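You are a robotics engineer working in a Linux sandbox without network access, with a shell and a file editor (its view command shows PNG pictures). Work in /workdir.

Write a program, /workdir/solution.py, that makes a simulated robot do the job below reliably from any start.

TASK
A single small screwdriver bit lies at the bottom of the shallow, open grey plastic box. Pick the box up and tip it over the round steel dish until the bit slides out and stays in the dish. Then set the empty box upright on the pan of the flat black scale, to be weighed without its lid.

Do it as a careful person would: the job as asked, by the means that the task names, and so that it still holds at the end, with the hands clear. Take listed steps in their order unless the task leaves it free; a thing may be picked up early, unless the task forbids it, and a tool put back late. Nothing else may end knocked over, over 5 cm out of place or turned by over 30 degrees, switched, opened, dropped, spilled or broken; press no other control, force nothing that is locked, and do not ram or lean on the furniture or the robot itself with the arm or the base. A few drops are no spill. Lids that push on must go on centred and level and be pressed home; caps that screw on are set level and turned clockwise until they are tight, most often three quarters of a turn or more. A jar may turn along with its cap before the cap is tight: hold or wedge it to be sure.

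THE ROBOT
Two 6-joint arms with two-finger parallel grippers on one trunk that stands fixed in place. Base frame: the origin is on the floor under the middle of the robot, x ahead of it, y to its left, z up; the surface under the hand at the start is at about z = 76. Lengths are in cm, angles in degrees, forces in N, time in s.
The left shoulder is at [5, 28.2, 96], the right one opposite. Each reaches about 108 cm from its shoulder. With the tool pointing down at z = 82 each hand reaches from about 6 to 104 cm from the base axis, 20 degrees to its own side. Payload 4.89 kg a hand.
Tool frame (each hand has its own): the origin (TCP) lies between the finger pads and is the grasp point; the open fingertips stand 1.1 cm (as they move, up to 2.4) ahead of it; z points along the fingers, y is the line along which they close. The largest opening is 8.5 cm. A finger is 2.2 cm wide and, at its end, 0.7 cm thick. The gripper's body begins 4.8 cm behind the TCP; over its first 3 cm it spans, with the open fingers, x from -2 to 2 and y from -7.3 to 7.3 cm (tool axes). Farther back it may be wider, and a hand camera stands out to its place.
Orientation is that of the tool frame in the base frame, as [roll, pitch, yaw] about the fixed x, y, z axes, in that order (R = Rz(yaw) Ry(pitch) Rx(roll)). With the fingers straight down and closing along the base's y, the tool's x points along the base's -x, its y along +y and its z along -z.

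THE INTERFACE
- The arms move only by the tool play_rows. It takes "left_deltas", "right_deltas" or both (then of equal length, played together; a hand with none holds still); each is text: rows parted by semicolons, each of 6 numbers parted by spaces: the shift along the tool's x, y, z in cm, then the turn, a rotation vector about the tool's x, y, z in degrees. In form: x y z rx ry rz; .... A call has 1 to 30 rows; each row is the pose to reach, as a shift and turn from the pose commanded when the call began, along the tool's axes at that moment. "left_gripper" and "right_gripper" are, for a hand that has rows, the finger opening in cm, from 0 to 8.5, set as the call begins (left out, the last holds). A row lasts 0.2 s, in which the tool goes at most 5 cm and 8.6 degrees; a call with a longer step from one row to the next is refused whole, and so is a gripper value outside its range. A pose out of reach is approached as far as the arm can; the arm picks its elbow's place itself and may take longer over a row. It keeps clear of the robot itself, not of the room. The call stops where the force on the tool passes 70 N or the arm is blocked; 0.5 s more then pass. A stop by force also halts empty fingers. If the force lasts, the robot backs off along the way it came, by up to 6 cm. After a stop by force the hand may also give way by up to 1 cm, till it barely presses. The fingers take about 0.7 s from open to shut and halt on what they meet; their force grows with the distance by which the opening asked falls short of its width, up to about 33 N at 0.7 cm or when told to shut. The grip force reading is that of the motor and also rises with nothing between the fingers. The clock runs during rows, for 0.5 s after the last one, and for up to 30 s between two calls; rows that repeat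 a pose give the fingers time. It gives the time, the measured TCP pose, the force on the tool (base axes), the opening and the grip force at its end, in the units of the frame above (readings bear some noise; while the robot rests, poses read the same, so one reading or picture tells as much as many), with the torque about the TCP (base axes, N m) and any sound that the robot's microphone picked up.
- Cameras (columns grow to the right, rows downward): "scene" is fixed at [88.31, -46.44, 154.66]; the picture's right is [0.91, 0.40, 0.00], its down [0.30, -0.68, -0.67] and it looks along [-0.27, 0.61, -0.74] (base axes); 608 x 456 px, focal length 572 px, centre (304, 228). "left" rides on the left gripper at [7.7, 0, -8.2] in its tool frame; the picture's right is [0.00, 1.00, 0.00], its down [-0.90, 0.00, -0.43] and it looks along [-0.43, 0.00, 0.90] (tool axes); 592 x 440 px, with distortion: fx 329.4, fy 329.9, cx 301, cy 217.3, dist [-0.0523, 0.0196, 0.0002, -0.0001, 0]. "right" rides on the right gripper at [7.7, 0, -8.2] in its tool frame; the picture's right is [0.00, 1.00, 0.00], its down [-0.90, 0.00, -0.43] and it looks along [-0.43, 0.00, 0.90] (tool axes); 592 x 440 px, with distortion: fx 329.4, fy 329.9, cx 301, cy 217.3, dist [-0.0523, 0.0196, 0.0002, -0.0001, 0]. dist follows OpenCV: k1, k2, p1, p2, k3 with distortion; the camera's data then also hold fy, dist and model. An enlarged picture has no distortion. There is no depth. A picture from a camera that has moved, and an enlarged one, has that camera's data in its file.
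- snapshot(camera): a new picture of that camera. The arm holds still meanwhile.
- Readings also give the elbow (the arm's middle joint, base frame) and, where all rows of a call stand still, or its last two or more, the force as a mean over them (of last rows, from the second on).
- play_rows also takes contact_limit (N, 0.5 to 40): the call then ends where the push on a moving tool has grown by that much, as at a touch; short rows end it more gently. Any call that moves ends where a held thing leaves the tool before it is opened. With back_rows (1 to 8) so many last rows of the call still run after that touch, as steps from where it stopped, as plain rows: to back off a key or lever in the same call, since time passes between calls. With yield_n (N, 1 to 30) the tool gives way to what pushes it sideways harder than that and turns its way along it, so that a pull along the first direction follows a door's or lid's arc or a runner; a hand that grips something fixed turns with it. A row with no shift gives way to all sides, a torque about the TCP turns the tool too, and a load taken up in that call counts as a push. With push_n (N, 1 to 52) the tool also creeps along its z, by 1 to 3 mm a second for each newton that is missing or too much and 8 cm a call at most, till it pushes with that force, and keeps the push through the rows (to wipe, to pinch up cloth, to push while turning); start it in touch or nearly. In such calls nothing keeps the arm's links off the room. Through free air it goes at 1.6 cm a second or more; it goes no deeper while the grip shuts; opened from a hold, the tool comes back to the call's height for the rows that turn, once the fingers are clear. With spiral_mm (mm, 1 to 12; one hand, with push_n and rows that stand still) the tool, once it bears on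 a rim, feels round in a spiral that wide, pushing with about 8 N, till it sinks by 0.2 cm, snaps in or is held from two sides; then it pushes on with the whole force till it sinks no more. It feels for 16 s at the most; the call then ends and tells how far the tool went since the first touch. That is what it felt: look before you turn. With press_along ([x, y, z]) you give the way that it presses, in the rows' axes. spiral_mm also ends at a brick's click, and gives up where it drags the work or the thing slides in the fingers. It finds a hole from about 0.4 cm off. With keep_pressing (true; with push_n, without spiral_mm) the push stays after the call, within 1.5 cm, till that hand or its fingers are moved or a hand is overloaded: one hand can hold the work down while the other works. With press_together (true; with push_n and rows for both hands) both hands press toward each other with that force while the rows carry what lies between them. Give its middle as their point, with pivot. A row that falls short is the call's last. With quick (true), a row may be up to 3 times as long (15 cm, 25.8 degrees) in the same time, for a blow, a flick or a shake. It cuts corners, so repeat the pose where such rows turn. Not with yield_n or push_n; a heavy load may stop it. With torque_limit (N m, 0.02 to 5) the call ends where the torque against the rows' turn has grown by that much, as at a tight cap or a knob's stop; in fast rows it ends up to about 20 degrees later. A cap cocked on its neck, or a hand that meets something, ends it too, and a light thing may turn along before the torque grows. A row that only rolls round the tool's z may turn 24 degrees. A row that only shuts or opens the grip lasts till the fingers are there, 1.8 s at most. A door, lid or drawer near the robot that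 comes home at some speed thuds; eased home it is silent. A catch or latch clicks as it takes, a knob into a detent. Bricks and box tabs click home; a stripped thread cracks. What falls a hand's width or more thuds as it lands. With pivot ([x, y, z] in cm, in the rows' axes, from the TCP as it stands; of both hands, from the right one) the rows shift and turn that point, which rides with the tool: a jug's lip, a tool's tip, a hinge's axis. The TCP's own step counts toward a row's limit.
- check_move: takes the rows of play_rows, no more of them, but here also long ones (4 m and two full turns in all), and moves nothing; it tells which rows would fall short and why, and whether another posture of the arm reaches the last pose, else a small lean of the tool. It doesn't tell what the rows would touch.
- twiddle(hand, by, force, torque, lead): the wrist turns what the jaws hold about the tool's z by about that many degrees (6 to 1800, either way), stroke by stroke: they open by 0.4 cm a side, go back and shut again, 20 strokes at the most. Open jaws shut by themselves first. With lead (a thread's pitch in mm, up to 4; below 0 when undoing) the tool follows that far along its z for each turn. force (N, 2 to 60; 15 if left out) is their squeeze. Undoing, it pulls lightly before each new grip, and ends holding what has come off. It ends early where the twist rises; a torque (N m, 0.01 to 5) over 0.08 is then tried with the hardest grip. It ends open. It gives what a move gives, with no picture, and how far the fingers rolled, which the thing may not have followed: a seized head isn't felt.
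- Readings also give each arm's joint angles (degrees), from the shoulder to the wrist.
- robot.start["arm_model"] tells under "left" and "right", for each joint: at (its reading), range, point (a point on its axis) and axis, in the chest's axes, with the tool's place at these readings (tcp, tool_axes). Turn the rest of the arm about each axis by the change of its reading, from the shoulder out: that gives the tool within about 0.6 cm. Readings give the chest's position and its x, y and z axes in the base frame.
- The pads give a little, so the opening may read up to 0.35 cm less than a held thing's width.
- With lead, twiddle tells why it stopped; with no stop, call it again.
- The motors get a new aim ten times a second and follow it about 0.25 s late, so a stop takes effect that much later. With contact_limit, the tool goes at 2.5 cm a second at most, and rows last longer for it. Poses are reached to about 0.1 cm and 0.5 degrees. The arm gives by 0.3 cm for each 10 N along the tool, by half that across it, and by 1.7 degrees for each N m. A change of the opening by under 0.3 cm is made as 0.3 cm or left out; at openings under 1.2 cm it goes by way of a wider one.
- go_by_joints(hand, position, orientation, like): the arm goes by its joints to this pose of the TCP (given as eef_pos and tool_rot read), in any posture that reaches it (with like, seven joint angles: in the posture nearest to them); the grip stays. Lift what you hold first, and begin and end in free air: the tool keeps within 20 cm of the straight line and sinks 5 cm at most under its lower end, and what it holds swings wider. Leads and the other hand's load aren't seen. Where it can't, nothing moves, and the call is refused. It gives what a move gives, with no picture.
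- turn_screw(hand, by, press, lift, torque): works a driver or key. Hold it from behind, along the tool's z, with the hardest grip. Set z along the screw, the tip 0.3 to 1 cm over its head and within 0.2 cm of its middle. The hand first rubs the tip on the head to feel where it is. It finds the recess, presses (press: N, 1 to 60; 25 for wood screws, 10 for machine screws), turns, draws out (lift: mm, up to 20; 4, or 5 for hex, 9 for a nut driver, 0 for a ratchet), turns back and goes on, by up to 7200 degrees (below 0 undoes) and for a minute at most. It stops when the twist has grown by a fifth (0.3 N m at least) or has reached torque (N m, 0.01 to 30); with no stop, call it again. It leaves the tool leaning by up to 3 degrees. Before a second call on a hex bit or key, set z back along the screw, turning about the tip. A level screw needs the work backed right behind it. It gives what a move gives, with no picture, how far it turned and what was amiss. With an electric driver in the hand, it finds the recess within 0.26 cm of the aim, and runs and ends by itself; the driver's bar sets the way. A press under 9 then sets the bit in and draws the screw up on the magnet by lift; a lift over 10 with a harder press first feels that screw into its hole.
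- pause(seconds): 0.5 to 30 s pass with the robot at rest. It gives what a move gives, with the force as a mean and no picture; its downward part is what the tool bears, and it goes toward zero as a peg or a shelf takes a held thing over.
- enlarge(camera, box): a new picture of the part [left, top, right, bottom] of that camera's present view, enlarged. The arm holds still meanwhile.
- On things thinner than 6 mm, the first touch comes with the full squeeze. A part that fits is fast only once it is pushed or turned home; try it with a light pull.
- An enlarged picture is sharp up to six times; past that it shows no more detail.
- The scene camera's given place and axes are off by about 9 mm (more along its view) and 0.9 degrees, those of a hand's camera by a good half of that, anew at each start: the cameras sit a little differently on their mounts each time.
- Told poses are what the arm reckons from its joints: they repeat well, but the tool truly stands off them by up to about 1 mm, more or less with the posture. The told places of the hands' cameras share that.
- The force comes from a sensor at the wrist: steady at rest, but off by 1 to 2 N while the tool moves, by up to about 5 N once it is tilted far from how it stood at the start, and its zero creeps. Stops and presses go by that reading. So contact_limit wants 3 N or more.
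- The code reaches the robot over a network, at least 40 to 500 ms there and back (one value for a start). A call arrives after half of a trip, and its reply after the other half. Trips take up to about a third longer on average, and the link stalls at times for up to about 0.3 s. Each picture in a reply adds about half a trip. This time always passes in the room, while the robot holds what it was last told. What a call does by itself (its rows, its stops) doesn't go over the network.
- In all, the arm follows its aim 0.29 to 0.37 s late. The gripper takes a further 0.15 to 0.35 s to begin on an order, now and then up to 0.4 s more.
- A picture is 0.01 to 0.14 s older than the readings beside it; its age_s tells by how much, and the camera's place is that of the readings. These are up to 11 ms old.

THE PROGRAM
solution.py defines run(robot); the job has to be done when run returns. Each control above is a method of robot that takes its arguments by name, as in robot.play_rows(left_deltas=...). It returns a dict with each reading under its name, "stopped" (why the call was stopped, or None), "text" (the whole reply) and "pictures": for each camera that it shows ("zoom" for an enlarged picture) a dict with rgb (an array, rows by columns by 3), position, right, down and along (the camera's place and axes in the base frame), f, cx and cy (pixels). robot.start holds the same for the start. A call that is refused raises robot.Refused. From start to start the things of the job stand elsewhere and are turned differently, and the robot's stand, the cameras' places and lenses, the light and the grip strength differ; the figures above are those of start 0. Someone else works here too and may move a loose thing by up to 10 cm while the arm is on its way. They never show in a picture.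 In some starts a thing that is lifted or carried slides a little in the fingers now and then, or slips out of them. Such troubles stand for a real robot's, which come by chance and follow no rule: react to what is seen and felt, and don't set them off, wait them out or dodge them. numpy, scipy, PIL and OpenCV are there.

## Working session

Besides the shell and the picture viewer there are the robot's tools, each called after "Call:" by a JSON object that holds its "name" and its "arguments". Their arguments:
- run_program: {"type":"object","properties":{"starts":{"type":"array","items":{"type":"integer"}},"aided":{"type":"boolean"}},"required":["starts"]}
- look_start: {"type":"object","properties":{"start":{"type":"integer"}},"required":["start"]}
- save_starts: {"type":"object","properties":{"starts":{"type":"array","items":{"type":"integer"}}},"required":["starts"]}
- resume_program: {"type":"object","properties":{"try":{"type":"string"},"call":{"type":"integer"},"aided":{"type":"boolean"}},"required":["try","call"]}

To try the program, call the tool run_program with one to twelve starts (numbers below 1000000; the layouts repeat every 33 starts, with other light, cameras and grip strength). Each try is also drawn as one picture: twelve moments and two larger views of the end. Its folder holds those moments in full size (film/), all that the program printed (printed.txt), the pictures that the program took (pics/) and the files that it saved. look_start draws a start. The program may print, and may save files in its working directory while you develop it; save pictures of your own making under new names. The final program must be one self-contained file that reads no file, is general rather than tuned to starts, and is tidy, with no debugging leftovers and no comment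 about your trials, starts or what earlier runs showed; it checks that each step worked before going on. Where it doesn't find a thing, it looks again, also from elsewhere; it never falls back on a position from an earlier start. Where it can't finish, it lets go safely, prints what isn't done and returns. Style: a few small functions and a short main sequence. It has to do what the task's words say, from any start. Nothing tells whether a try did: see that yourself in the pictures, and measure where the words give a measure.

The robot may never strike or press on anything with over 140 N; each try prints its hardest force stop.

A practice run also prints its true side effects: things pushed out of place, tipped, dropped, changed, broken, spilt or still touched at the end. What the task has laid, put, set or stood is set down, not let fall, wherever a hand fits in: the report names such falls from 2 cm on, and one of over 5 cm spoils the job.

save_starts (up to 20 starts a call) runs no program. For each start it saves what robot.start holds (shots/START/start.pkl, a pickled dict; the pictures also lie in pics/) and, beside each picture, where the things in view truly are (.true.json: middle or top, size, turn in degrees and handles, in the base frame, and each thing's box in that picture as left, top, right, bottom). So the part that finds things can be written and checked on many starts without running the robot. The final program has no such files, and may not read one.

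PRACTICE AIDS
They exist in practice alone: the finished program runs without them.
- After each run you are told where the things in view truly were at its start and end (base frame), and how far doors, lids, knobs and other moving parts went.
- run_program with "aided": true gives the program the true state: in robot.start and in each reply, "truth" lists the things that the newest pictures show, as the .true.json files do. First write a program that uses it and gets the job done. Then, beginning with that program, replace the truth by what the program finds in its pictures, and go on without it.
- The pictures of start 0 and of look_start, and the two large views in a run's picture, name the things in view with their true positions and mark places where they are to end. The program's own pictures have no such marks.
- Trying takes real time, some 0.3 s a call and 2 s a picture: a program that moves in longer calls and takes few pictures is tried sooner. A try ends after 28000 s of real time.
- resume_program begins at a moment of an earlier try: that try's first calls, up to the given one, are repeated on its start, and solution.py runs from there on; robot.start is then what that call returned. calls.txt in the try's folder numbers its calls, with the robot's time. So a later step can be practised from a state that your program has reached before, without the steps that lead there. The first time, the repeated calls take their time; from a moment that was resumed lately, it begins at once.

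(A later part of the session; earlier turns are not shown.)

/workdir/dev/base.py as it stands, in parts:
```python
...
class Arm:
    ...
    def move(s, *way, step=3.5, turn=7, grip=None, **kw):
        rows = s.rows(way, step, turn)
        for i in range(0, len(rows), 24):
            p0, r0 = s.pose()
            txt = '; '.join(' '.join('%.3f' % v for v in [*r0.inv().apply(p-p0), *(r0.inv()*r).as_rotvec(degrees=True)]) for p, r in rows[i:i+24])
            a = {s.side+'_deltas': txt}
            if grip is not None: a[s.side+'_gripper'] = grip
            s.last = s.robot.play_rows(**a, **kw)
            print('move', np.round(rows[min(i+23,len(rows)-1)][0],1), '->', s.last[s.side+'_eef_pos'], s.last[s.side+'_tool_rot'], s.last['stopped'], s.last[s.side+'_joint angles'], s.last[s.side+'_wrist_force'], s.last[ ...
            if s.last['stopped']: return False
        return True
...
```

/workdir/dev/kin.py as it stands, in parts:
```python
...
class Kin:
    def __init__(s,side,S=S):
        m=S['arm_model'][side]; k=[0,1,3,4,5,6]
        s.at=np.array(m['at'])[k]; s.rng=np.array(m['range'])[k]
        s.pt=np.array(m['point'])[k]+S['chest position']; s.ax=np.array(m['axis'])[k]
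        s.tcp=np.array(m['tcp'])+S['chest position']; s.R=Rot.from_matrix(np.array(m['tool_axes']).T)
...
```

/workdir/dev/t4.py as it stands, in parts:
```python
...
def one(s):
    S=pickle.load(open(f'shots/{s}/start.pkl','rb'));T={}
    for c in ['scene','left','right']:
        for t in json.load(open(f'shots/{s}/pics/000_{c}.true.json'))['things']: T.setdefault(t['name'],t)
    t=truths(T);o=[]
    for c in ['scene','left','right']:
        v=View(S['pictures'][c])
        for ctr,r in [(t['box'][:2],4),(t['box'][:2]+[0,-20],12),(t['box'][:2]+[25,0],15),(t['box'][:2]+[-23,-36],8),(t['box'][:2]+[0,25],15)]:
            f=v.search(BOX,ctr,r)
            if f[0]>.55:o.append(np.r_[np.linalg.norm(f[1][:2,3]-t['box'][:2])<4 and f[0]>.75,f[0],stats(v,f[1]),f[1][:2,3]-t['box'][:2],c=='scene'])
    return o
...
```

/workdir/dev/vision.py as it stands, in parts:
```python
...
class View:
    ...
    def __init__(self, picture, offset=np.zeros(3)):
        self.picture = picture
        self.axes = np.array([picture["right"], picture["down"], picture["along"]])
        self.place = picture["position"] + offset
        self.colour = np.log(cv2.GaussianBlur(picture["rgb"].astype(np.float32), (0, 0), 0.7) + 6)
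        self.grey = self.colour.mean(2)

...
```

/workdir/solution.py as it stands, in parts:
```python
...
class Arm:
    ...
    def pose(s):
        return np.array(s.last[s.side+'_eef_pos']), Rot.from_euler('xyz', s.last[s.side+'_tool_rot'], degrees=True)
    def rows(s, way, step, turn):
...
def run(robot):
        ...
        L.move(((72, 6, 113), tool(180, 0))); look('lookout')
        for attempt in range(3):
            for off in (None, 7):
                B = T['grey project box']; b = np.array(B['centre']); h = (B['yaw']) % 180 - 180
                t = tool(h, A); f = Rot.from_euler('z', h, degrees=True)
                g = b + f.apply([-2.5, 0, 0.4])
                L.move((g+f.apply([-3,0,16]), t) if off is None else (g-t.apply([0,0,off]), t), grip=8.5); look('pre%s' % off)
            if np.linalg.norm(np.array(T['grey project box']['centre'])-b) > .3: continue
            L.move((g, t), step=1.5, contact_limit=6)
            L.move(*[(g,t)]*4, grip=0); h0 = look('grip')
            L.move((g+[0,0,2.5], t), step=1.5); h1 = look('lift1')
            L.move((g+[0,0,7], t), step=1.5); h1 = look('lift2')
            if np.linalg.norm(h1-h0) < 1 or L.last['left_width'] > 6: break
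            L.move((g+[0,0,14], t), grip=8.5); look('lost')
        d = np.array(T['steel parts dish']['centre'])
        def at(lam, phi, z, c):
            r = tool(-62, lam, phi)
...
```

```bash
cd /workdir; cat > main.py <<'E'
"""Tip the screwdriver bit from the grey box into the steel dish, then set the box on the scale.

The right hand is a movable camera. The left hand takes the box from one end, leaning well over,
so that a roll of the wrist turns the box past the vertical and the bit leaves by a far corner.
Lengths are in cm, angles in degrees, poses are 4x4 matrices; a thing's pose is that of its foot.
"""
from collections import namedtuple
from itertools import product

import cv2
import numpy as np
from numpy.linalg import inv, norm
from scipy.spatial.transform import Rotation

BENCH = 76.0
TRAVEL_HEIGHT = BENCH + 5.2
GRIP_LEAN = 52
SIDEWAYS = -90
OPEN = 8.5
CAMERA_MOUNT = (7.7, 0.0, -8.2)
LOOKOUTS = [(68, -22, 112, 28), (74, -14, 112, 15), (58, -20, 114, 20), (76, -28, 110, 55)]


class Setback(Exception):
    """A step went wrong; the job may be taken up again."""


# ---------------------------------------------------------------- geometry

def pose(x=0.0, y=0.0, z=0.0, rx=0.0, ry=0.0, rz=0.0):
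    """Pose(s) from a shift and from turns about the fixed x, y and z axes."""
    values = np.stack(np.broadcast_arrays(x, y, z, rx, ry, rz), -1).astype(float)
    result = np.zeros(values.shape[:-1] + (4, 4))
    result[..., :3, :3] = Rotation.from_euler("xyz", values[..., 3:], degrees=True).as_matrix()
    result[..., :3, 3] = values[..., :3]
    result[..., 3, 3] = 1.0
    return result


def screw(turn, shift=(0, 0, 0)):
    """Pose from a rotation vector and a shift."""
    result = pose(*shift)
    result[:3, :3] = Rotation.from_rotvec(turn, degrees=True).as_matrix()
    return result


def apply(frame, points):
    return np.asarray(points, float) @ np.swapaxes(frame[..., :3, :3], -1, -2) + frame[..., None, :3, 3]


def turn_of(frame):
    return Rotation.from_matrix(frame[:3, :3]).as_rotvec(degrees=True)


def heading_of(frame):
    return np.degrees(np.arctan2(frame[1, 0], frame[0, 0]))


def apart(a, b):
    return norm(a[:3, 3] - b[:3, 3])


def leaning(lean):
    """The tool leaning from straight down toward +x, with its camera on top."""
    return pose(rx=180, ry=-lean)


def between(path, step, turn):
    """The poses along a path, at most `step` and `turn` apart."""
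    poses = []
    for a, b in zip(path, path[1:]):
        change = inv(a) @ b
        count = int(max(apart(a, b) / step, norm(turn_of(change)) / turn)) + 1
        poses += [a @ screw(turn_of(change) * k / count, change[:3, 3] * k / count) for k in range(1, count + 1)]
    return poses


# ---------------------------------------------------------------- outlines

def line(start, end, across, count, sign):
    """Edge points: place, direction across, direction along, sign (1: brighter across, 0: either)."""
    along = np.subtract(end, start) / norm(np.subtract(end, start))
    return np.hstack([np.linspace(start, end, count), np.tile([*across, *along, sign], (count, 1))])


def rectangle(length, width, z, corner, count, sign, x=0.0):
    a, b = length / 2, width / 2
    return np.vstack([edge for s in (-1, 1) for edge in (
        line((x + corner - a, s * b, z), (x + a - corner, s * b, z), (0, s, 0), count, sign),
        line((x + s * a, corner - b, z), (x + s * a, b - corner, z), (s, 0, 0), count, sign))])


def circle(radius, z, count, sign):
    a = np.linspace(0, 2 * np.pi, count, endpoint=False)
    cos, sin, one = np.cos(a), np.sin(a), np.ones(count)
    return np.c_[radius * cos, radius * sin, z * one, cos, sin, 0 * a, -sin, cos, 0 * a, sign * one]


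def open_pad(s):
    return np.vstack([line((0.8, s * 4.26, 1.1), (-0.8, s * 4.26, 1.1), (0, -s, 0), 10, 1),
                      line((-0.95, s * 4.26, 0.7), (-0.95, s * 4.26, -1.0), (0, -s, 0), 10, 1),
                      line((1.1, s * 4.45, 1.1), (1.1, s * 4.9, 1.1), (0.6, 0, 0.8), 8, 1),
                      line((1.1, s * 4.5, 0.8), (1.1, s * 4.5, -2.4), (0, s, 0), 14, 1),
                      line((1.1, s * 5.05, 0.9), (1.1, s * 5.05, -2.4), (0, s, 0), 10, 0),
                      line((1.1, s * 4.5, -2.5), (1.1, s * 4.9, -2.5), (0, 0, 1), 8, 1)])


# gap: half the width over which an edge is compared; contrast and tone: in log brightness, tone
# against the bench; sure: the match that finds the thing; a weaker one can only confirm it.
Shape = namedtuple("Shape", "name edges gap contrast sure height symmetry tone", defaults=[None] * 4)
BOX = Shape("box", np.vstack([rectangle(9.4, 6.4, 4.0, 0.4, 16, 1), rectangle(10, 7, 4.0, 0.7, 16, 0)]),
            0.15, 0.05, 0.72, 4.0, 180, (-1.5, -0.25))
DISH = Shape("dish", np.vstack([circle(5.95, 3.4, 80, 0), circle(5.95, 3.4, 40, 1)]),
             0.2, 0.08, 0.56, 3.4, 1, (-2.0, 0.1))
SCALE = Shape("scale", np.vstack([rectangle(22, 17, 1.8, 2.0, 20, 1), rectangle(2.5, 6.2, 1.8, 0.3, 6, -1, -8.6)]),
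              0.3, 0.2, 0.55, 1.8, 360, (-4.0, -0.2))
PADS = Shape("pads", np.vstack([open_pad(-1), open_pad(1)]), 0.12, 0.15, 0.5)
BOX_CORNERS = list(product((-5, 5), (-3.5, 3.5), (0, 4)))
BOX_FLOOR, DISH_FLOOR = 0.4, 1.1
PAN = pose(1.8, 0, SCALE.height)
GRIP = pose(-2.4, 0, 2.55) @ leaning(GRIP_LEAN)


# ---------------------------------------------------------------- seeing

def edge_strength(step, clutter, contrast):
    return step ** 2 / (step ** 2 + 4 * clutter ** 2 + contrast ** 2)


class View:
    """A picture and its camera; `offset` is the measured error of the camera's place."""

    def __init__(self, picture, offset):
        self.picture = picture
        self.axes = np.array([picture["right"], picture["down"], picture["along"]])
        self.place = picture["position"] + offset
        self.colour = np.log(cv2.GaussianBlur(picture["rgb"].astype(np.float32), (0, 0), 0.7) + 6)
        self.grey = self.colour.mean(2)

    def sample(self, image, points):
        """The image's values at points of the base frame; NaN outside the picture."""
        p = self.picture
        x, y, z = np.moveaxis((points - self.place) @ self.axes.T, -1, 0)
        x, y = x / np.maximum(z, 0.1), y / np.maximum(z, 0.1)
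        k1, k2 = p.get("dist", (0, 0))[:2]
        r2 = x * x + y * y
        bend = 1 + k1 * r2 + k2 * r2 * r2
        u, v = p["cx"] + p["f"] * x * bend, p["cy"] + p.get("fy", p["f"]) * y * bend
        return cv2.remap(image, np.float32(u), np.float32(v), cv2.INTER_LINEAR, borderValue=(np.nan,) * 3)

    def flat(self, frame, reach, cell):
        """The colours on a square of the frame's xy plane, with the places of its cells."""
        steps = np.arange(-reach, reach + cell / 2, cell)
        x, y = np.meshgrid(steps, steps)
        return self.sample(self.colour, apply(frame, np.dstack([x, y, 0 * x]))), x, y

    def match(self, shape, poses, gap):
        """How well the shape's edges show at each pose, from 0 to 1."""
        points, across, along, sign = np.hsplit(shape.edges, [3, 6, 9])
        step, clutter = (self.sample(self.grey, apply(poses, points + gap * way))
                         - self.sample(self.grey, apply(poses, points - gap * way)) for way in (across, along))
        return np.nan_to_num(edge_strength(step, clutter, shape.contrast) * (step * sign.T >= 0)).mean(-1)

    def refine(self, shape, start, spread, count=400):
        """(match, pose) of the best fit near a pose, by a random search that narrows down."""
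        random = np.random.default_rng(0)
        pixel = norm(start[:3, 3] - self.place) / self.picture["f"]
        tries = random.normal(size=(count, 6)) * spread
        for gap in np.geomspace(shape.gap, min(shape.gap, 1.3 * pixel), 12):
            scores = self.match(shape, start @ pose(*tries.T), gap)
            best = tries[np.argsort(-scores)[:20]]
            a, b, c = best[random.integers(len(best), size=(3, min(count, 600)))]
            tries = np.vstack([best, a + 0.6 * (b - c)])
        return scores.max(), start @ pose(*best[0])

    def plain(self, colours, tone, size):
        """Where the surroundings are colourless and of the given tone."""
        bench = np.median(self.colour[self.grey > np.percentile(self.grey, 75)], axis=0)
        mean = cv2.blur(np.nan_to_num(colours - bench), (size, size))
        return (np.ptp(mean, axis=2) < 0.25) & (mean.mean(2) > tone[0]) & (mean.mean(2) < tone[1])

    def search(self, shape, around, reach, cell=0.2):
        """(match, pose) of the best fit of an upright shape within reach of a pose, on its level."""
        margin = int(norm(shape.edges[:, :2], axis=1).max() / cell) + 2
        colours, x, y = self.flat(pose(*around[:3, 3]) @ pose(z=shape.height), reach + margin * cell, cell)
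        gy, gx = np.nan_to_num(np.gradient(colours.mean(2))) * 2
        layers = [cv2.dilate(np.float32(edge_strength(np.maximum(gx * c + gy * s, 0), gy * c - gx * s, shape.contrast)),
                             np.ones((2, 2))) for c, s in circle(1, 0, 24, 1)[:, :2]]
        inner = np.s_[margin:-margin, margin:-margin]
        allowed = self.plain(colours, shape.tone, int(4 / cell))[inner]
        edges, size, peaks = shape.edges[shape.edges[:, 9] != 0], len(allowed), []
        for yaw in range(0, shape.symmetry, 3):
            cells = np.rint(apply(pose(rz=yaw), edges[:, :3])[:, :2] / cell).astype(int) + margin
            ways = yaw + np.degrees(np.arctan2(edges[:, 4] * edges[:, 9], edges[:, 3] * edges[:, 9]))
            votes = allowed * sum(layers[round(way / 15) % 24][j:j + size, i:i + size] for (i, j), way in zip(cells, ways))
            for _ in range(3):
                _, most, _, (i, j) = cv2.minMaxLoc(votes)
                peaks.append((most, x[inner][j, i], y[inner][j, i], yaw))
                cv2.circle(votes, (i, j), 6, 0, -1)
        fits = [self.refine(shape, pose(*around[:3, 3]) @ pose(dx, dy, rz=yaw), (0.4, 0.4, 0, 0, 0, 2))
                for most, dx, dy, yaw in sorted(peaks)[-6:] if most > 0]
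        return max(fits, key=lambda fit: fit[0], default=(0.0, around))

    def brass(self, frame, inside, cell=0.1):
        """How clearly a brass bar of the bit's size shows on the frame's xy plane, where inside(x, y)."""
        colours, x, y = self.flat(frame, 6.0, cell)
        yellow = np.float32(np.nan_to_num(colours @ (0.5, 0.5, -1)))
        best = 0.0
        for angle in range(0, 180, 15):
            u, v = abs(apply(pose(rz=angle), np.dstack([x, y, 0 * x])[45:-45, 45:-45])).T[:2]
            bar = np.float32((u < 0.9) & (v < 0.2))
            mean = cv2.filter2D(yellow, -1, bar / bar.sum())
            du, dv = np.rint(apply(pose(rz=angle), [(0, 0.7, 0)])[0, :2] / cell).astype(int)
            flanks = np.maximum(np.roll(mean, (dv, du), (0, 1)), np.roll(mean, (-dv, -du), (0, 1)))
            best = max(best, (mean - flanks)[inside(x, y)].max())
        return best


# ---------------------------------------------------------------- moving

class Hand:
    """One arm with its gripper and camera."""

    def __init__(self, robot, side):
        self.robot, self.side, self.state = robot, side, robot.start
        self.aim = self.tool()
        model = robot.start["arm_model"][side]
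        self.joints = np.flatnonzero(norm(model["axis"], axis=1))
        self.zero, self.limits, self.axes, self.points = (
            np.array(model[key], float)[self.joints] for key in ("at", "range", "axis", "point"))
        self.points += robot.start["chest position"]
        self.zero_tool = self.aim
        self.camera_error = np.zeros(3)

    def read(self, name):
        return self.state[f"{self.side}_{name}"]

    def tool(self):
        return pose(*self.read("eef_pos"), *self.read("tool_rot"))

    def move(self, *path, pace=1.0, opening=None, touch=None):
        """Go through the poses and settle at the last; False if the move was stopped."""
        poses = between([self.aim, *path], 4 * pace, 8 * pace) + [path[-1]]
        options = {f"{self.side}_gripper": opening, "contact_limit": touch}
        options = {name: value for name, value in options.items() if value is not None}
        for first in range(0, len(poses), 22):
            part = poses[first:first + 22]
            changes = [inv(self.aim) @ each for each in part]
            rows = "; ".join(" ".join(f"{v:.3f}" for v in (*c[:3, 3], *turn_of(c))) for c in changes)
            self.state = self.robot.play_rows(**{f"{self.side}_deltas": rows}, **options)
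            self.aim = self.tool() if self.state["stopped"] else part[-1]
            if self.state["stopped"]:
                return False
        return True

    def go(self, *path, **options):
        """A move through free air, which has to arrive."""
        if not self.move(*path, **options) or apart(self.tool(), path[-1]) > 1.0:
            raise Setback(f"the {self.side} arm did not get through: {self.state['stopped']}")

    def set_opening(self, opening):
        self.move(*[self.aim] * 4, opening=opening)

    def links(self, angles):
        """The tool's pose and each joint's point and axis at these joint angles."""
        frame, points, axes = np.eye(4), [], []
        for point, axis, angle in zip(self.points, self.axes, angles - self.zero):
            points.append(apply(frame, [point])[0])
            axes.append(frame[:3, :3] @ axis)
            frame = frame @ screw(axis * angle, point) @ pose(*-point)
        return frame @ self.zero_tool, np.array(points), np.array(axes)

    def can_follow(self, path):
        """Whether the arm can follow a path with room at its joints and with its wrist clear of the bench."""
        angles = np.array(self.read("joint angles"))[self.joints]
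        for goal in between([self.aim, *path], 5, 10):
            for _ in range(4):
                tool, points, axes = self.links(angles)
                miss = np.r_[goal[:3, 3] - tool[:3, 3], turn_of(goal @ inv(tool))]
                slopes = np.c_[np.radians(np.cross(axes, tool[:3, 3] - points)), axes].T
                angles = angles + np.clip(np.linalg.lstsq(slopes, miss, rcond=None)[0], -20, 20)
            cramped = (abs(angles - self.limits.T).min() < 3 or abs(angles - self.limits.mean(1)).max() > 172
                       or angles[2] < 22 or abs(angles[4]) < 15)
            if cramped or norm(miss) > 0.5 or points[3, 2] < BENCH + 10.3:
                return False
        return True

    def choose(self, paths, purpose):
        for path in paths:
            if self.can_follow(path):
                return path
        raise Setback(f"no way for the arm to {purpose}")

    def look(self):
        picture = self.robot.snapshot(camera=self.side)["pictures"][self.side]
        return View(picture, self.aim[:3, :3] @ self.camera_error)

    def calibrate(self):
        """Measure where the camera sits from how the open fingers show in its picture."""
        view = self.look()
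        tool = self.aim.copy()
        tool[:3, 3] = view.place - tool[:3, :3] @ CAMERA_MOUNT
        score, pads = view.refine(PADS, tool, (0.5, 0.5, 0.7, 0, 0, 0), 3000)
        note("calibrate", self.side, score, -(inv(tool) @ pads)[:3, 3])
        if score > PADS.sure:
            self.camera_error = -(inv(tool) @ pads)[:3, 3]


def tipping(dish, heading, last_lean):
    """The box's poses as it rolls over, with its pouring corner just above the middle of the dish."""
    poses = []
    for roll in (30, 50, 70, 90, 110, 130, 150, 170):
        lean = np.interp(roll, (0, 140), (GRIP_LEAN, last_lean))
        box = pose(rz=heading) @ leaning(lean) @ pose(rz=roll) @ inv(GRIP)
        x, y, _ = dish[:3, 3] - apply(box, [(4.6, -3.0, 5.5)])[0]
        lowest = np.interp(roll, (50, 130), (TRAVEL_HEIGHT, BENCH + DISH.height + 1.1 + (last_lean - 70) / 3))
        poses.append(pose(x, y, lowest - apply(box, BOX_CORNERS)[:, 2].min()) @ box)
    return poses


def upright(place, heading, height=None):
    x, y, z = place[:3, 3]
    return pose(x, y, z if height is None else height, rz=heading)


# ---------------------------------------------------------------- the job

class Job:
    def __init__(self, robot):
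        self.hand, self.eye = Hand(robot, "left"), Hand(robot, "right")
        self.places = {}
        self.held = None
        self.emptied = False

    def post_eye(self, x, y, z, facing):
        self.eye.go(pose(x, y, z, rz=180 + facing) @ leaning(0))

    def spot(self, shape, hands):
        """Look for a thing from where the hands are: near its last place, or all over the bench."""
        last = self.places.get(shape.name)
        for hand in hands:
            view = hand.look()
            if last is None:
                ahead = view.place + view.axes[2] * (BENCH - view.place[2]) / view.axes[2, 2]
                score, place = view.search(shape, pose(*ahead), 35)
            else:
                score, place = view.search(shape, last, 13)
            note("spot", shape.name, hand.side, score, place[:3, 3], heading_of(place))
            if score > shape.sure:
                self.places[shape.name] = place
                return True
            if last is not None and apart(place, last) < 1.0 and score > 0.55 * shape.sure:
                return True
        return False

    def locate(self, shape, *hands):
        """Where a thing is now; if it is not seen, look again from elsewhere."""
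        if self.spot(shape, hands or [self.eye]):
            return self.places[shape.name]
        self.places.pop(shape.name, None)
        for lookout in LOOKOUTS[1:] + LOOKOUTS[:1]:
            self.post_eye(*lookout)
            if self.spot(shape, [self.eye]):
                self.post_eye(*LOOKOUTS[0])
                return self.places[shape.name]
        raise Setback(f"the {shape.name} was not found")

    def survey(self):
        self.post_eye(*LOOKOUTS[0])
        self.eye.calibrate()
        self.hand.calibrate()
        for shape in (BOX, DISH, SCALE):
            self.locate(shape)

    def check_grip(self):
        """Measure how the box sits in the fingers; returns the picture that showed it."""
        view = self.hand.look()
        expected = self.hand.aim @ self.held
        score, seen = view.refine(BOX, expected @ self.bias, (0.3, 0.1, 0.3, 0.4, 1, 0.4))
        if score < 0.65:
            score, seen = max((score, seen), view.refine(BOX, expected @ self.bias, (1.5, 0.1, 1.8, 0.3, 6, 0.3), 12000), key=lambda f: f[0])
        held = inv(self.hand.aim) @ seen @ inv(self.bias)
        note("grip", score, (GRIP @ held)[:3, 3], turn_of(GRIP @ held), self.hand.read("width"))
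        if self.hand.read("width") < 6.2:
            self.held = None
            raise Setback("the box slipped out")
        if score > 0.45:
            self.held = held
        if norm((self.hand_grip @ self.held)[:3, 3]) > 1.4:
            raise Setback("the box slid in the fingers")
        return view

    def tools(self, boxes):
        return [box @ inv(self.held) for box in boxes]

    def pick_up(self):
        hand = self.hand
        box = self.locate(BOX)
        for standoff in (pose(-3, 0, 15) @ GRIP, GRIP @ pose(z=-7), None):
            box = upright(box, heading_of(box) % 180 - 180)
            if standoff is None:
                break
            hand.go(box @ standoff, opening=OPEN)
            seen = self.locate(BOX, hand, self.eye)
            if apart(seen, box) > 2.0:
                raise Setback("the box has moved")
            box = seen
        if not hand.move(box @ GRIP, pace=0.35, touch=6):
            raise Setback("the fingers met something")
        hand.set_opening(0)
        if not 6.4 < hand.read("width") < 7.5:
            raise Setback("the grip missed the box")
        self.home = box
        self.hand_grip = GRIP
        self.held = inv(GRIP)
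        score, seen = hand.look().refine(BOX, box, (0.3, 0.2, 0.3, 0.5, 1, 0.5), 1500)
        self.bias = inv(box) @ seen
        note("bias", score, self.bias[:3, 3], turn_of(self.bias))
        for height in (BENCH + 2.0, TRAVEL_HEIGHT):
            hand.go(*self.tools([upright(box, heading_of(box), height)]), pace=0.5)
            self.check_grip()

    def has_bit(self):
        view = self.check_grip()
        floor = self.hand.aim @ self.held @ self.bias @ pose(z=BOX_FLOOR + 0.3)
        score = view.brass(floor, lambda x, y: (abs(x) < 4.6) & (abs(y) < 3.1))
        note("bit in box", score)
        return score > 0.06

    def pour(self, last_lean):
        hand = self.hand
        dish = self.locate(DISH)
        heading = next((h for h in range(-70, -15, 8) if hand.can_follow(self.tools(tipping(dish, h, last_lean)))), None)
        note("pour heading", heading)
        if heading is None:
            raise Setback("the dish is out of reach")
        boxes = tipping(dish, heading, last_lean)
        for part in (boxes[:1], boxes[1:4]):
            hand.go(*self.tools(part), pace=0.8)
            self.check_grip()
        in_place = self.spot(DISH, [self.eye, hand]) and apart(self.places["dish"], dish) < 1.2
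        if in_place:
            for part in (boxes[4:6], boxes[6:] + boxes[-1:] * 3):
                hand.go(*self.tools(part), pace=0.55)
                self.check_grip()
        hand.go(*self.tools(boxes[6 if in_place else 2::-1] + [upright(boxes[0], min(heading, -50), TRAVEL_HEIGHT)]))

    def set_down(self, place, headings):
        hand = self.hand
        heading = next((h for h in headings if hand.can_follow(self.tools([upright(place, h, TRAVEL_HEIGHT), upright(place, h)]))), None)
        if heading is None:
            raise Setback("the place for the box is out of reach")
        hand.go(*self.tools([upright(place, heading, TRAVEL_HEIGHT)]), pace=0.8)
        return upright(place, heading)

    def lower(self, box):
        hand = self.hand
        hand.go(*self.tools([pose(z=1.0) @ box]), pace=0.5)
        touched = not hand.move(*self.tools([pose(z=-1.0) @ box]), pace=0.06, touch=4)
        note("touch", touched, (hand.aim @ self.held)[:3, 3])
        self.places["box"] = box
        self.held = None
        self.withdraw()

    def withdraw(self):
        self.hand.set_opening(OPEN)
        back = self.hand.aim @ pose(z=-6)
        self.hand.move(back, pose(z=max(0, BENCH + 22 - back[2, 3])) @ back, pace=0.7)

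    def weigh(self):
        pan = self.locate(SCALE, self.eye, self.hand) @ PAN
        box = self.set_down(pan, range(SIDEWAYS, -40, 10))
        self.check_grip()
        if apart(self.locate(SCALE, self.hand, self.eye) @ PAN, pan) > 1.0:
            raise Setback("the scale has moved")
        self.lower(box)

    def inspect(self):
        box = self.locate(BOX, self.hand, self.eye)
        pan = self.locate(SCALE, self.hand, self.eye) @ PAN
        note("off the pan's middle", apart(box, pan))
        for hand in (self.eye, self.hand):
            self.spot(DISH, [hand])
            note("bit in dish", hand.side, hand.look().brass(self.places["dish"] @ pose(z=DISH_FLOOR + 0.3), lambda x, y: np.hypot(x, y) < 4.9))

    def recover(self):
        if self.held is not None:
            self.lower(self.set_down(self.home, [heading_of(self.home)]))
        else:
            self.withdraw()


def note(*values):
    pass


def run(robot):
    job = Job(robot)
    job.survey()
    for _ in range(5):
        try:
            job.pick_up()
            for lean in (70, 70, 76, 80):
                if not job.has_bit():
                    break
                job.pour(lean)
            job.weigh()
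            job.inspect()
            return
        except Setback as setback:
            print(setback)
            job.recover()
E
cat > dev/wrap.py <<'E'


# ---- development wrapper
import pickle as _pk
_run = run
_out = open('trace.txt', 'w')
def note(*v):
    print(*[np.round(x, 2) if isinstance(x, (float, np.floating, np.ndarray)) else x for x in v], file=_out, flush=True)
class _Spy:
    def __init__(s, robot):
        s.r, s.start, s.Refused, s.log, s.T = robot, robot.start, robot.Refused, [], {}
        s.see(robot.start, robot.start); s.state = robot.start
    def see(s, r, st):
        for t in r.get('truth', []):
            n = t['name']
            if n in ('grey project box', 'steel parts dish', 'parts scale', 'parts scale pan', 'screwdriver bit'):
                c = t.get('centre', t.get('top')); o = s.T.get(n)
                if n == 'grey project box' and 6.2 < st['left_width'] < 7.6:
                    h = (GRIP @ inv(pose(*st['left_eef_pos'], *st['left_tool_rot'])) @ [*c, 1])[:3] - [0, 0, 2]
                    if norm(h - getattr(s, 'h', 9)) > .2: note('   TRUE held', h, t['tilt']); s.h = h
                elif o and n != 'screwdriver bit' and norm(np.subtract(c, o.get('centre', o.get('top')))) > .25:
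                    note('   TRUE moved', n, o.get('centre', o.get('top')), c, t['yaw'], t.get('tilt'), 'at', st['clock'])
                s.T[n] = t
    def __getattr__(s, name):
        def call(**k):
            r = getattr(s.r, name)(**k)
            if 'left_width' in r: s.state = r
            if r.get('stopped'): note('   stopped:', r['stopped'][:90])
            s.see(r, s.state)
            if r.get('pictures'): s.log.append((name, k, r['pictures'], {a: b for a, b in s.state.items() if a not in ('pictures', 'text')}, dict(s.T)))
            return r
        return call
def run(robot):
    spy = _Spy(robot)
    try: _run(spy)
    finally: _pk.dump(spy.log, open('log.pkl', 'wb'))
E
cat main.py dev/wrap.py > solution.py; python3 -c "import solution"; rm -f trace.txt
```

```text
(no output)
```

Call:
{"name": "run_program", "arguments": {"starts": [4,8], "aided": true}}

```text
start 4: the program crashed; ended at 24 s after 13 calls; force stops 0; side effects: project box is still touched; picture: runs/006_start4/film.png
truly, at the start (base frame, cm): grey project box middle [83.0, -9.0, 78.0], turned -90.0 degrees; steel parts dish middle [100.0, -5.0, 77.7], turned -90.0 degrees; parts scale pan top [89.8, 9.5, 77.8], turned -90.0 degrees; screen cleaner bottle trigger middle [54.0, -7.9, 94.0], turned to -0.0 degrees (shut 0.0, open 20.0); screen cleaner bottle middle [54.0, -11.0, 87.2], turned -90.0 degrees; lid middle [55.0, 2.0, 88.7], turned -90.0 degrees; rinsing glass middle [58.0, 12.0, 80.6], turned -90.0 degrees; alcohol bottle middle [55.0, 2.0, 82.6], turned -90.0 degrees; project box lid middle [60.0, -45.0, 76.5], turned -90.0 degrees
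truly, at the end (base frame, cm): grey project box middle [83.2, -9.1, 78.0], turned -90.0 degrees; steel parts dish middle [100.0, -5.0, 77.7], turned -90.0 degrees; parts scale pan top [89.8, 9.5, 77.8], turned -90.0 degrees; screwdriver bit middle [83.2, -9.1, 76.7], turned -90.0 degrees; parts scale tare button middle [79.4, 4.0, 77.9], slid to -0.0 (shut 0.0, open 0.2); flux brush middle [91.0, -16.3, 76.8], turned 0.0 degrees; fan rotor middle [82.0, -23.0, 77.4], turned to -0.0 degrees (shut 0.0, open 360.0); computer fan middle [82.2, -23.0, 77.3], turned -100.0 degrees; parts scale middle [88.0, 9.5, 76.9], turned -90.0 degrees; repair board middle [94.0, -23.0, 76.9], turned -82.0 degrees; sponge middle [104.4, -18.8, 77.7]; screen cleaner bottle trigger middle [54.0, -7.9, 94.0], turned to -0.0 degrees (shut 0.0, open 20.0); marker pen middle [105.0, 9.0, 76.9], turned -80.0 degrees; usb stick middle [80.0, -34.0, 76.4], turned -60.0 degrees; aa battery middle [111.0, -12.9, 76.7], turned 0.0 degrees; aa battery middle [111.0, -14.9, 76.7], turned 0.0 degrees
truly, parts that move: screen cleaner bottle trigger turns from 0 (shut) to 20 (open) degrees: -0 at the start, -0 to -0 on the way, -0 at the end; fan rotor turns from 0 (shut) to 360 (open) degrees: -0 at the start, -0 to -0 on the way, -0 at the end; parts scale tare button slides from 0 (shut) to 2 (open) mm: -0 at the start, -0 to -0 on the way, -0 at the end
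Traceback (most recent call last):
  File "solution.py", line 547, in run
    try: _run(spy)
         ~~~~^^^^^
  File "solution.py", line 502, in run
    job.pick_up()
    ~~~~~~~~~~~^^
  File "solution.py", line 410, in pick_up
    hand.set_opening(0)
    ~~~~~~~~~~~~~~~~^^^
  File "solution.py", line 262, in set_opening
    self.move(*[self.aim] * 4, opening=opening)
    ~~~~~~~~~^^^^^^^^^^^^^^^^^^^^^^^^^^^^^^^^^^
  File "solution.py", line 250, in move
    self.state = self.robot.play_rows(**{f"{self.side}_deltas": rows}, **options)
                 ~~~~~~~~~~~~~~~~~~~~^^^^^^^^^^^^^^^^^^^^^^^^^^^^^^^^^^^^^^^^^^^^
  File "solution.py", line 541, in call
    s.see(r, s.state)
    ~~~~~^^^^^^^^^^^^
  File "solution.py", line 532, in see
    if norm(h - getattr(s, 'h', 9)) > .2: note('   TRUE held', h, t['tilt']); s.h = h
            ~~^~~~~~~~~~~~~~~~~~~~
TypeError: unsupported operand type(s) for -: 'float' and 'function'

start 8: the program crashed; ended at 17 s after 13 calls; force stops 0; side effects: project box is still touched; picture: runs/006_start8/film.png
truly, at the start (base frame, cm): grey project box middle [78.0, -4.0, 78.0], turned -90.0 degrees; steel parts dish middle [95.0, 0.0, 77.7], turned -90.0 degrees; parts scale pan top [84.8, 14.5, 77.8], turned -90.0 degrees; lid middle [50.0, 7.0, 88.7], turned -90.0 degrees; screen cleaner bottle middle [49.0, -6.0, 87.2], turned -90.0 degrees; rinsing glass middle [53.0, 17.0, 80.6], turned -90.0 degrees; alcohol bottle middle [50.0, 7.0, 82.6], turned -90.0 degrees; parts scale tare button middle [74.4, 9.0, 77.9], slid to -0.0 (shut 0.0, open 0.2); project box lid middle [55.0, -40.0, 76.5], turned -90.0 degrees; usb stick middle [75.0, -29.0, 76.4], turned -60.0 degrees; fan rotor middle [77.0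, -18.0, 77.4], turned to -0.0 degrees (shut 0.0, open 360.0); computer fan middle [77.2, -18.0, 77.3], turned -100.0 degrees; parts scale middle [83.0, 14.5, 76.9], turned -90.0 degrees; screwdriver bit middle [78.0, -4.0, 76.7], turned -90.0 degrees
truly, at the end (base frame, cm): grey project box middle [78.0, -4.0, 78.0], turned -90.0 degrees; steel parts dish middle [95.0, 0.0, 77.7], turned -90.0 degrees; parts scale pan top [84.8, 14.5, 77.8], turned -90.0 degrees; screwdriver bit middle [78.0, -4.0, 76.7], turned -90.0 degrees; flux brush middle [86.0, -11.3, 76.8], turned 0.0 degrees; fan rotor middle [77.0, -18.0, 77.4], turned to -0.0 degrees (shut 0.0, open 360.0); computer fan middle [77.2, -18.0, 77.3], turned -100.0 degrees; parts scale middle [83.0, 14.5, 76.9], turned -90.0 degrees; repair board middle [89.0, -18.0, 76.9], turned -82.0 degrees; sponge middle [99.4, -13.8, 77.7]; marker pen middle [100.0, 14.0, 76.9], turned -80.0 degrees; usb stick middle [75.0, -29.0, 76.4], turned -60.0 degrees; aa battery middle [106.0, -7.9, 76.7], turned 0.0 degrees; aa battery middle [106.0, -9.9, 76.7], turned 0.0 degrees; alcohol bottle middle [50.0, 7.0, 82.6], turned -90.0 degrees; aa battery middle [106.0, -12.0, 76.7], turned 1.0 degrees
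truly, parts that move: parts scale tare button slides from 0 (shut) to 2 (open) mm: -0 at the start, -0 to -0 on the way, -0 at the end; fan rotor turns from 0 (shut) to 360 (open) degrees: -0 at the start, -0 to -0 on the way, -0 at the end
Traceback (most recent call last):
  File "solution.py", line 547, in run
    try: _run(spy)
         ~~~~^^^^^
  File "solution.py", line 502, in run
    job.pick_up()
    ~~~~~~~~~~~^^
  File "solution.py", line 410, in pick_up
    hand.set_opening(0)
    ~~~~~~~~~~~~~~~~^^^
  File "solution.py", line 262, in set_opening
    self.move(*[self.aim] * 4, opening=opening)
    ~~~~~~~~~^^^^^^^^^^^^^^^^^^^^^^^^^^^^^^^^^^
  File "solution.py", line 250, in move
    self.state = self.robot.play_rows(**{f"{self.side}_deltas": rows}, **options)
                 ~~~~~~~~~~~~~~~~~~~~^^^^^^^^^^^^^^^^^^^^^^^^^^^^^^^^^^^^^^^^^^^^
  File "solution.py", line 541, in call
    s.see(r, s.state)
    ~~~~~^^^^^^^^^^^^
  File "solution.py", line 532, in see
    if norm(h - getattr(s, 'h', 9)) > .2: note('   TRUE held', h, t['tilt']); s.h = h
            ~~^~~~~~~~~~~~~~~~~~~~
TypeError: unsupported operand type(s) for -: 'float' and 'function'
```

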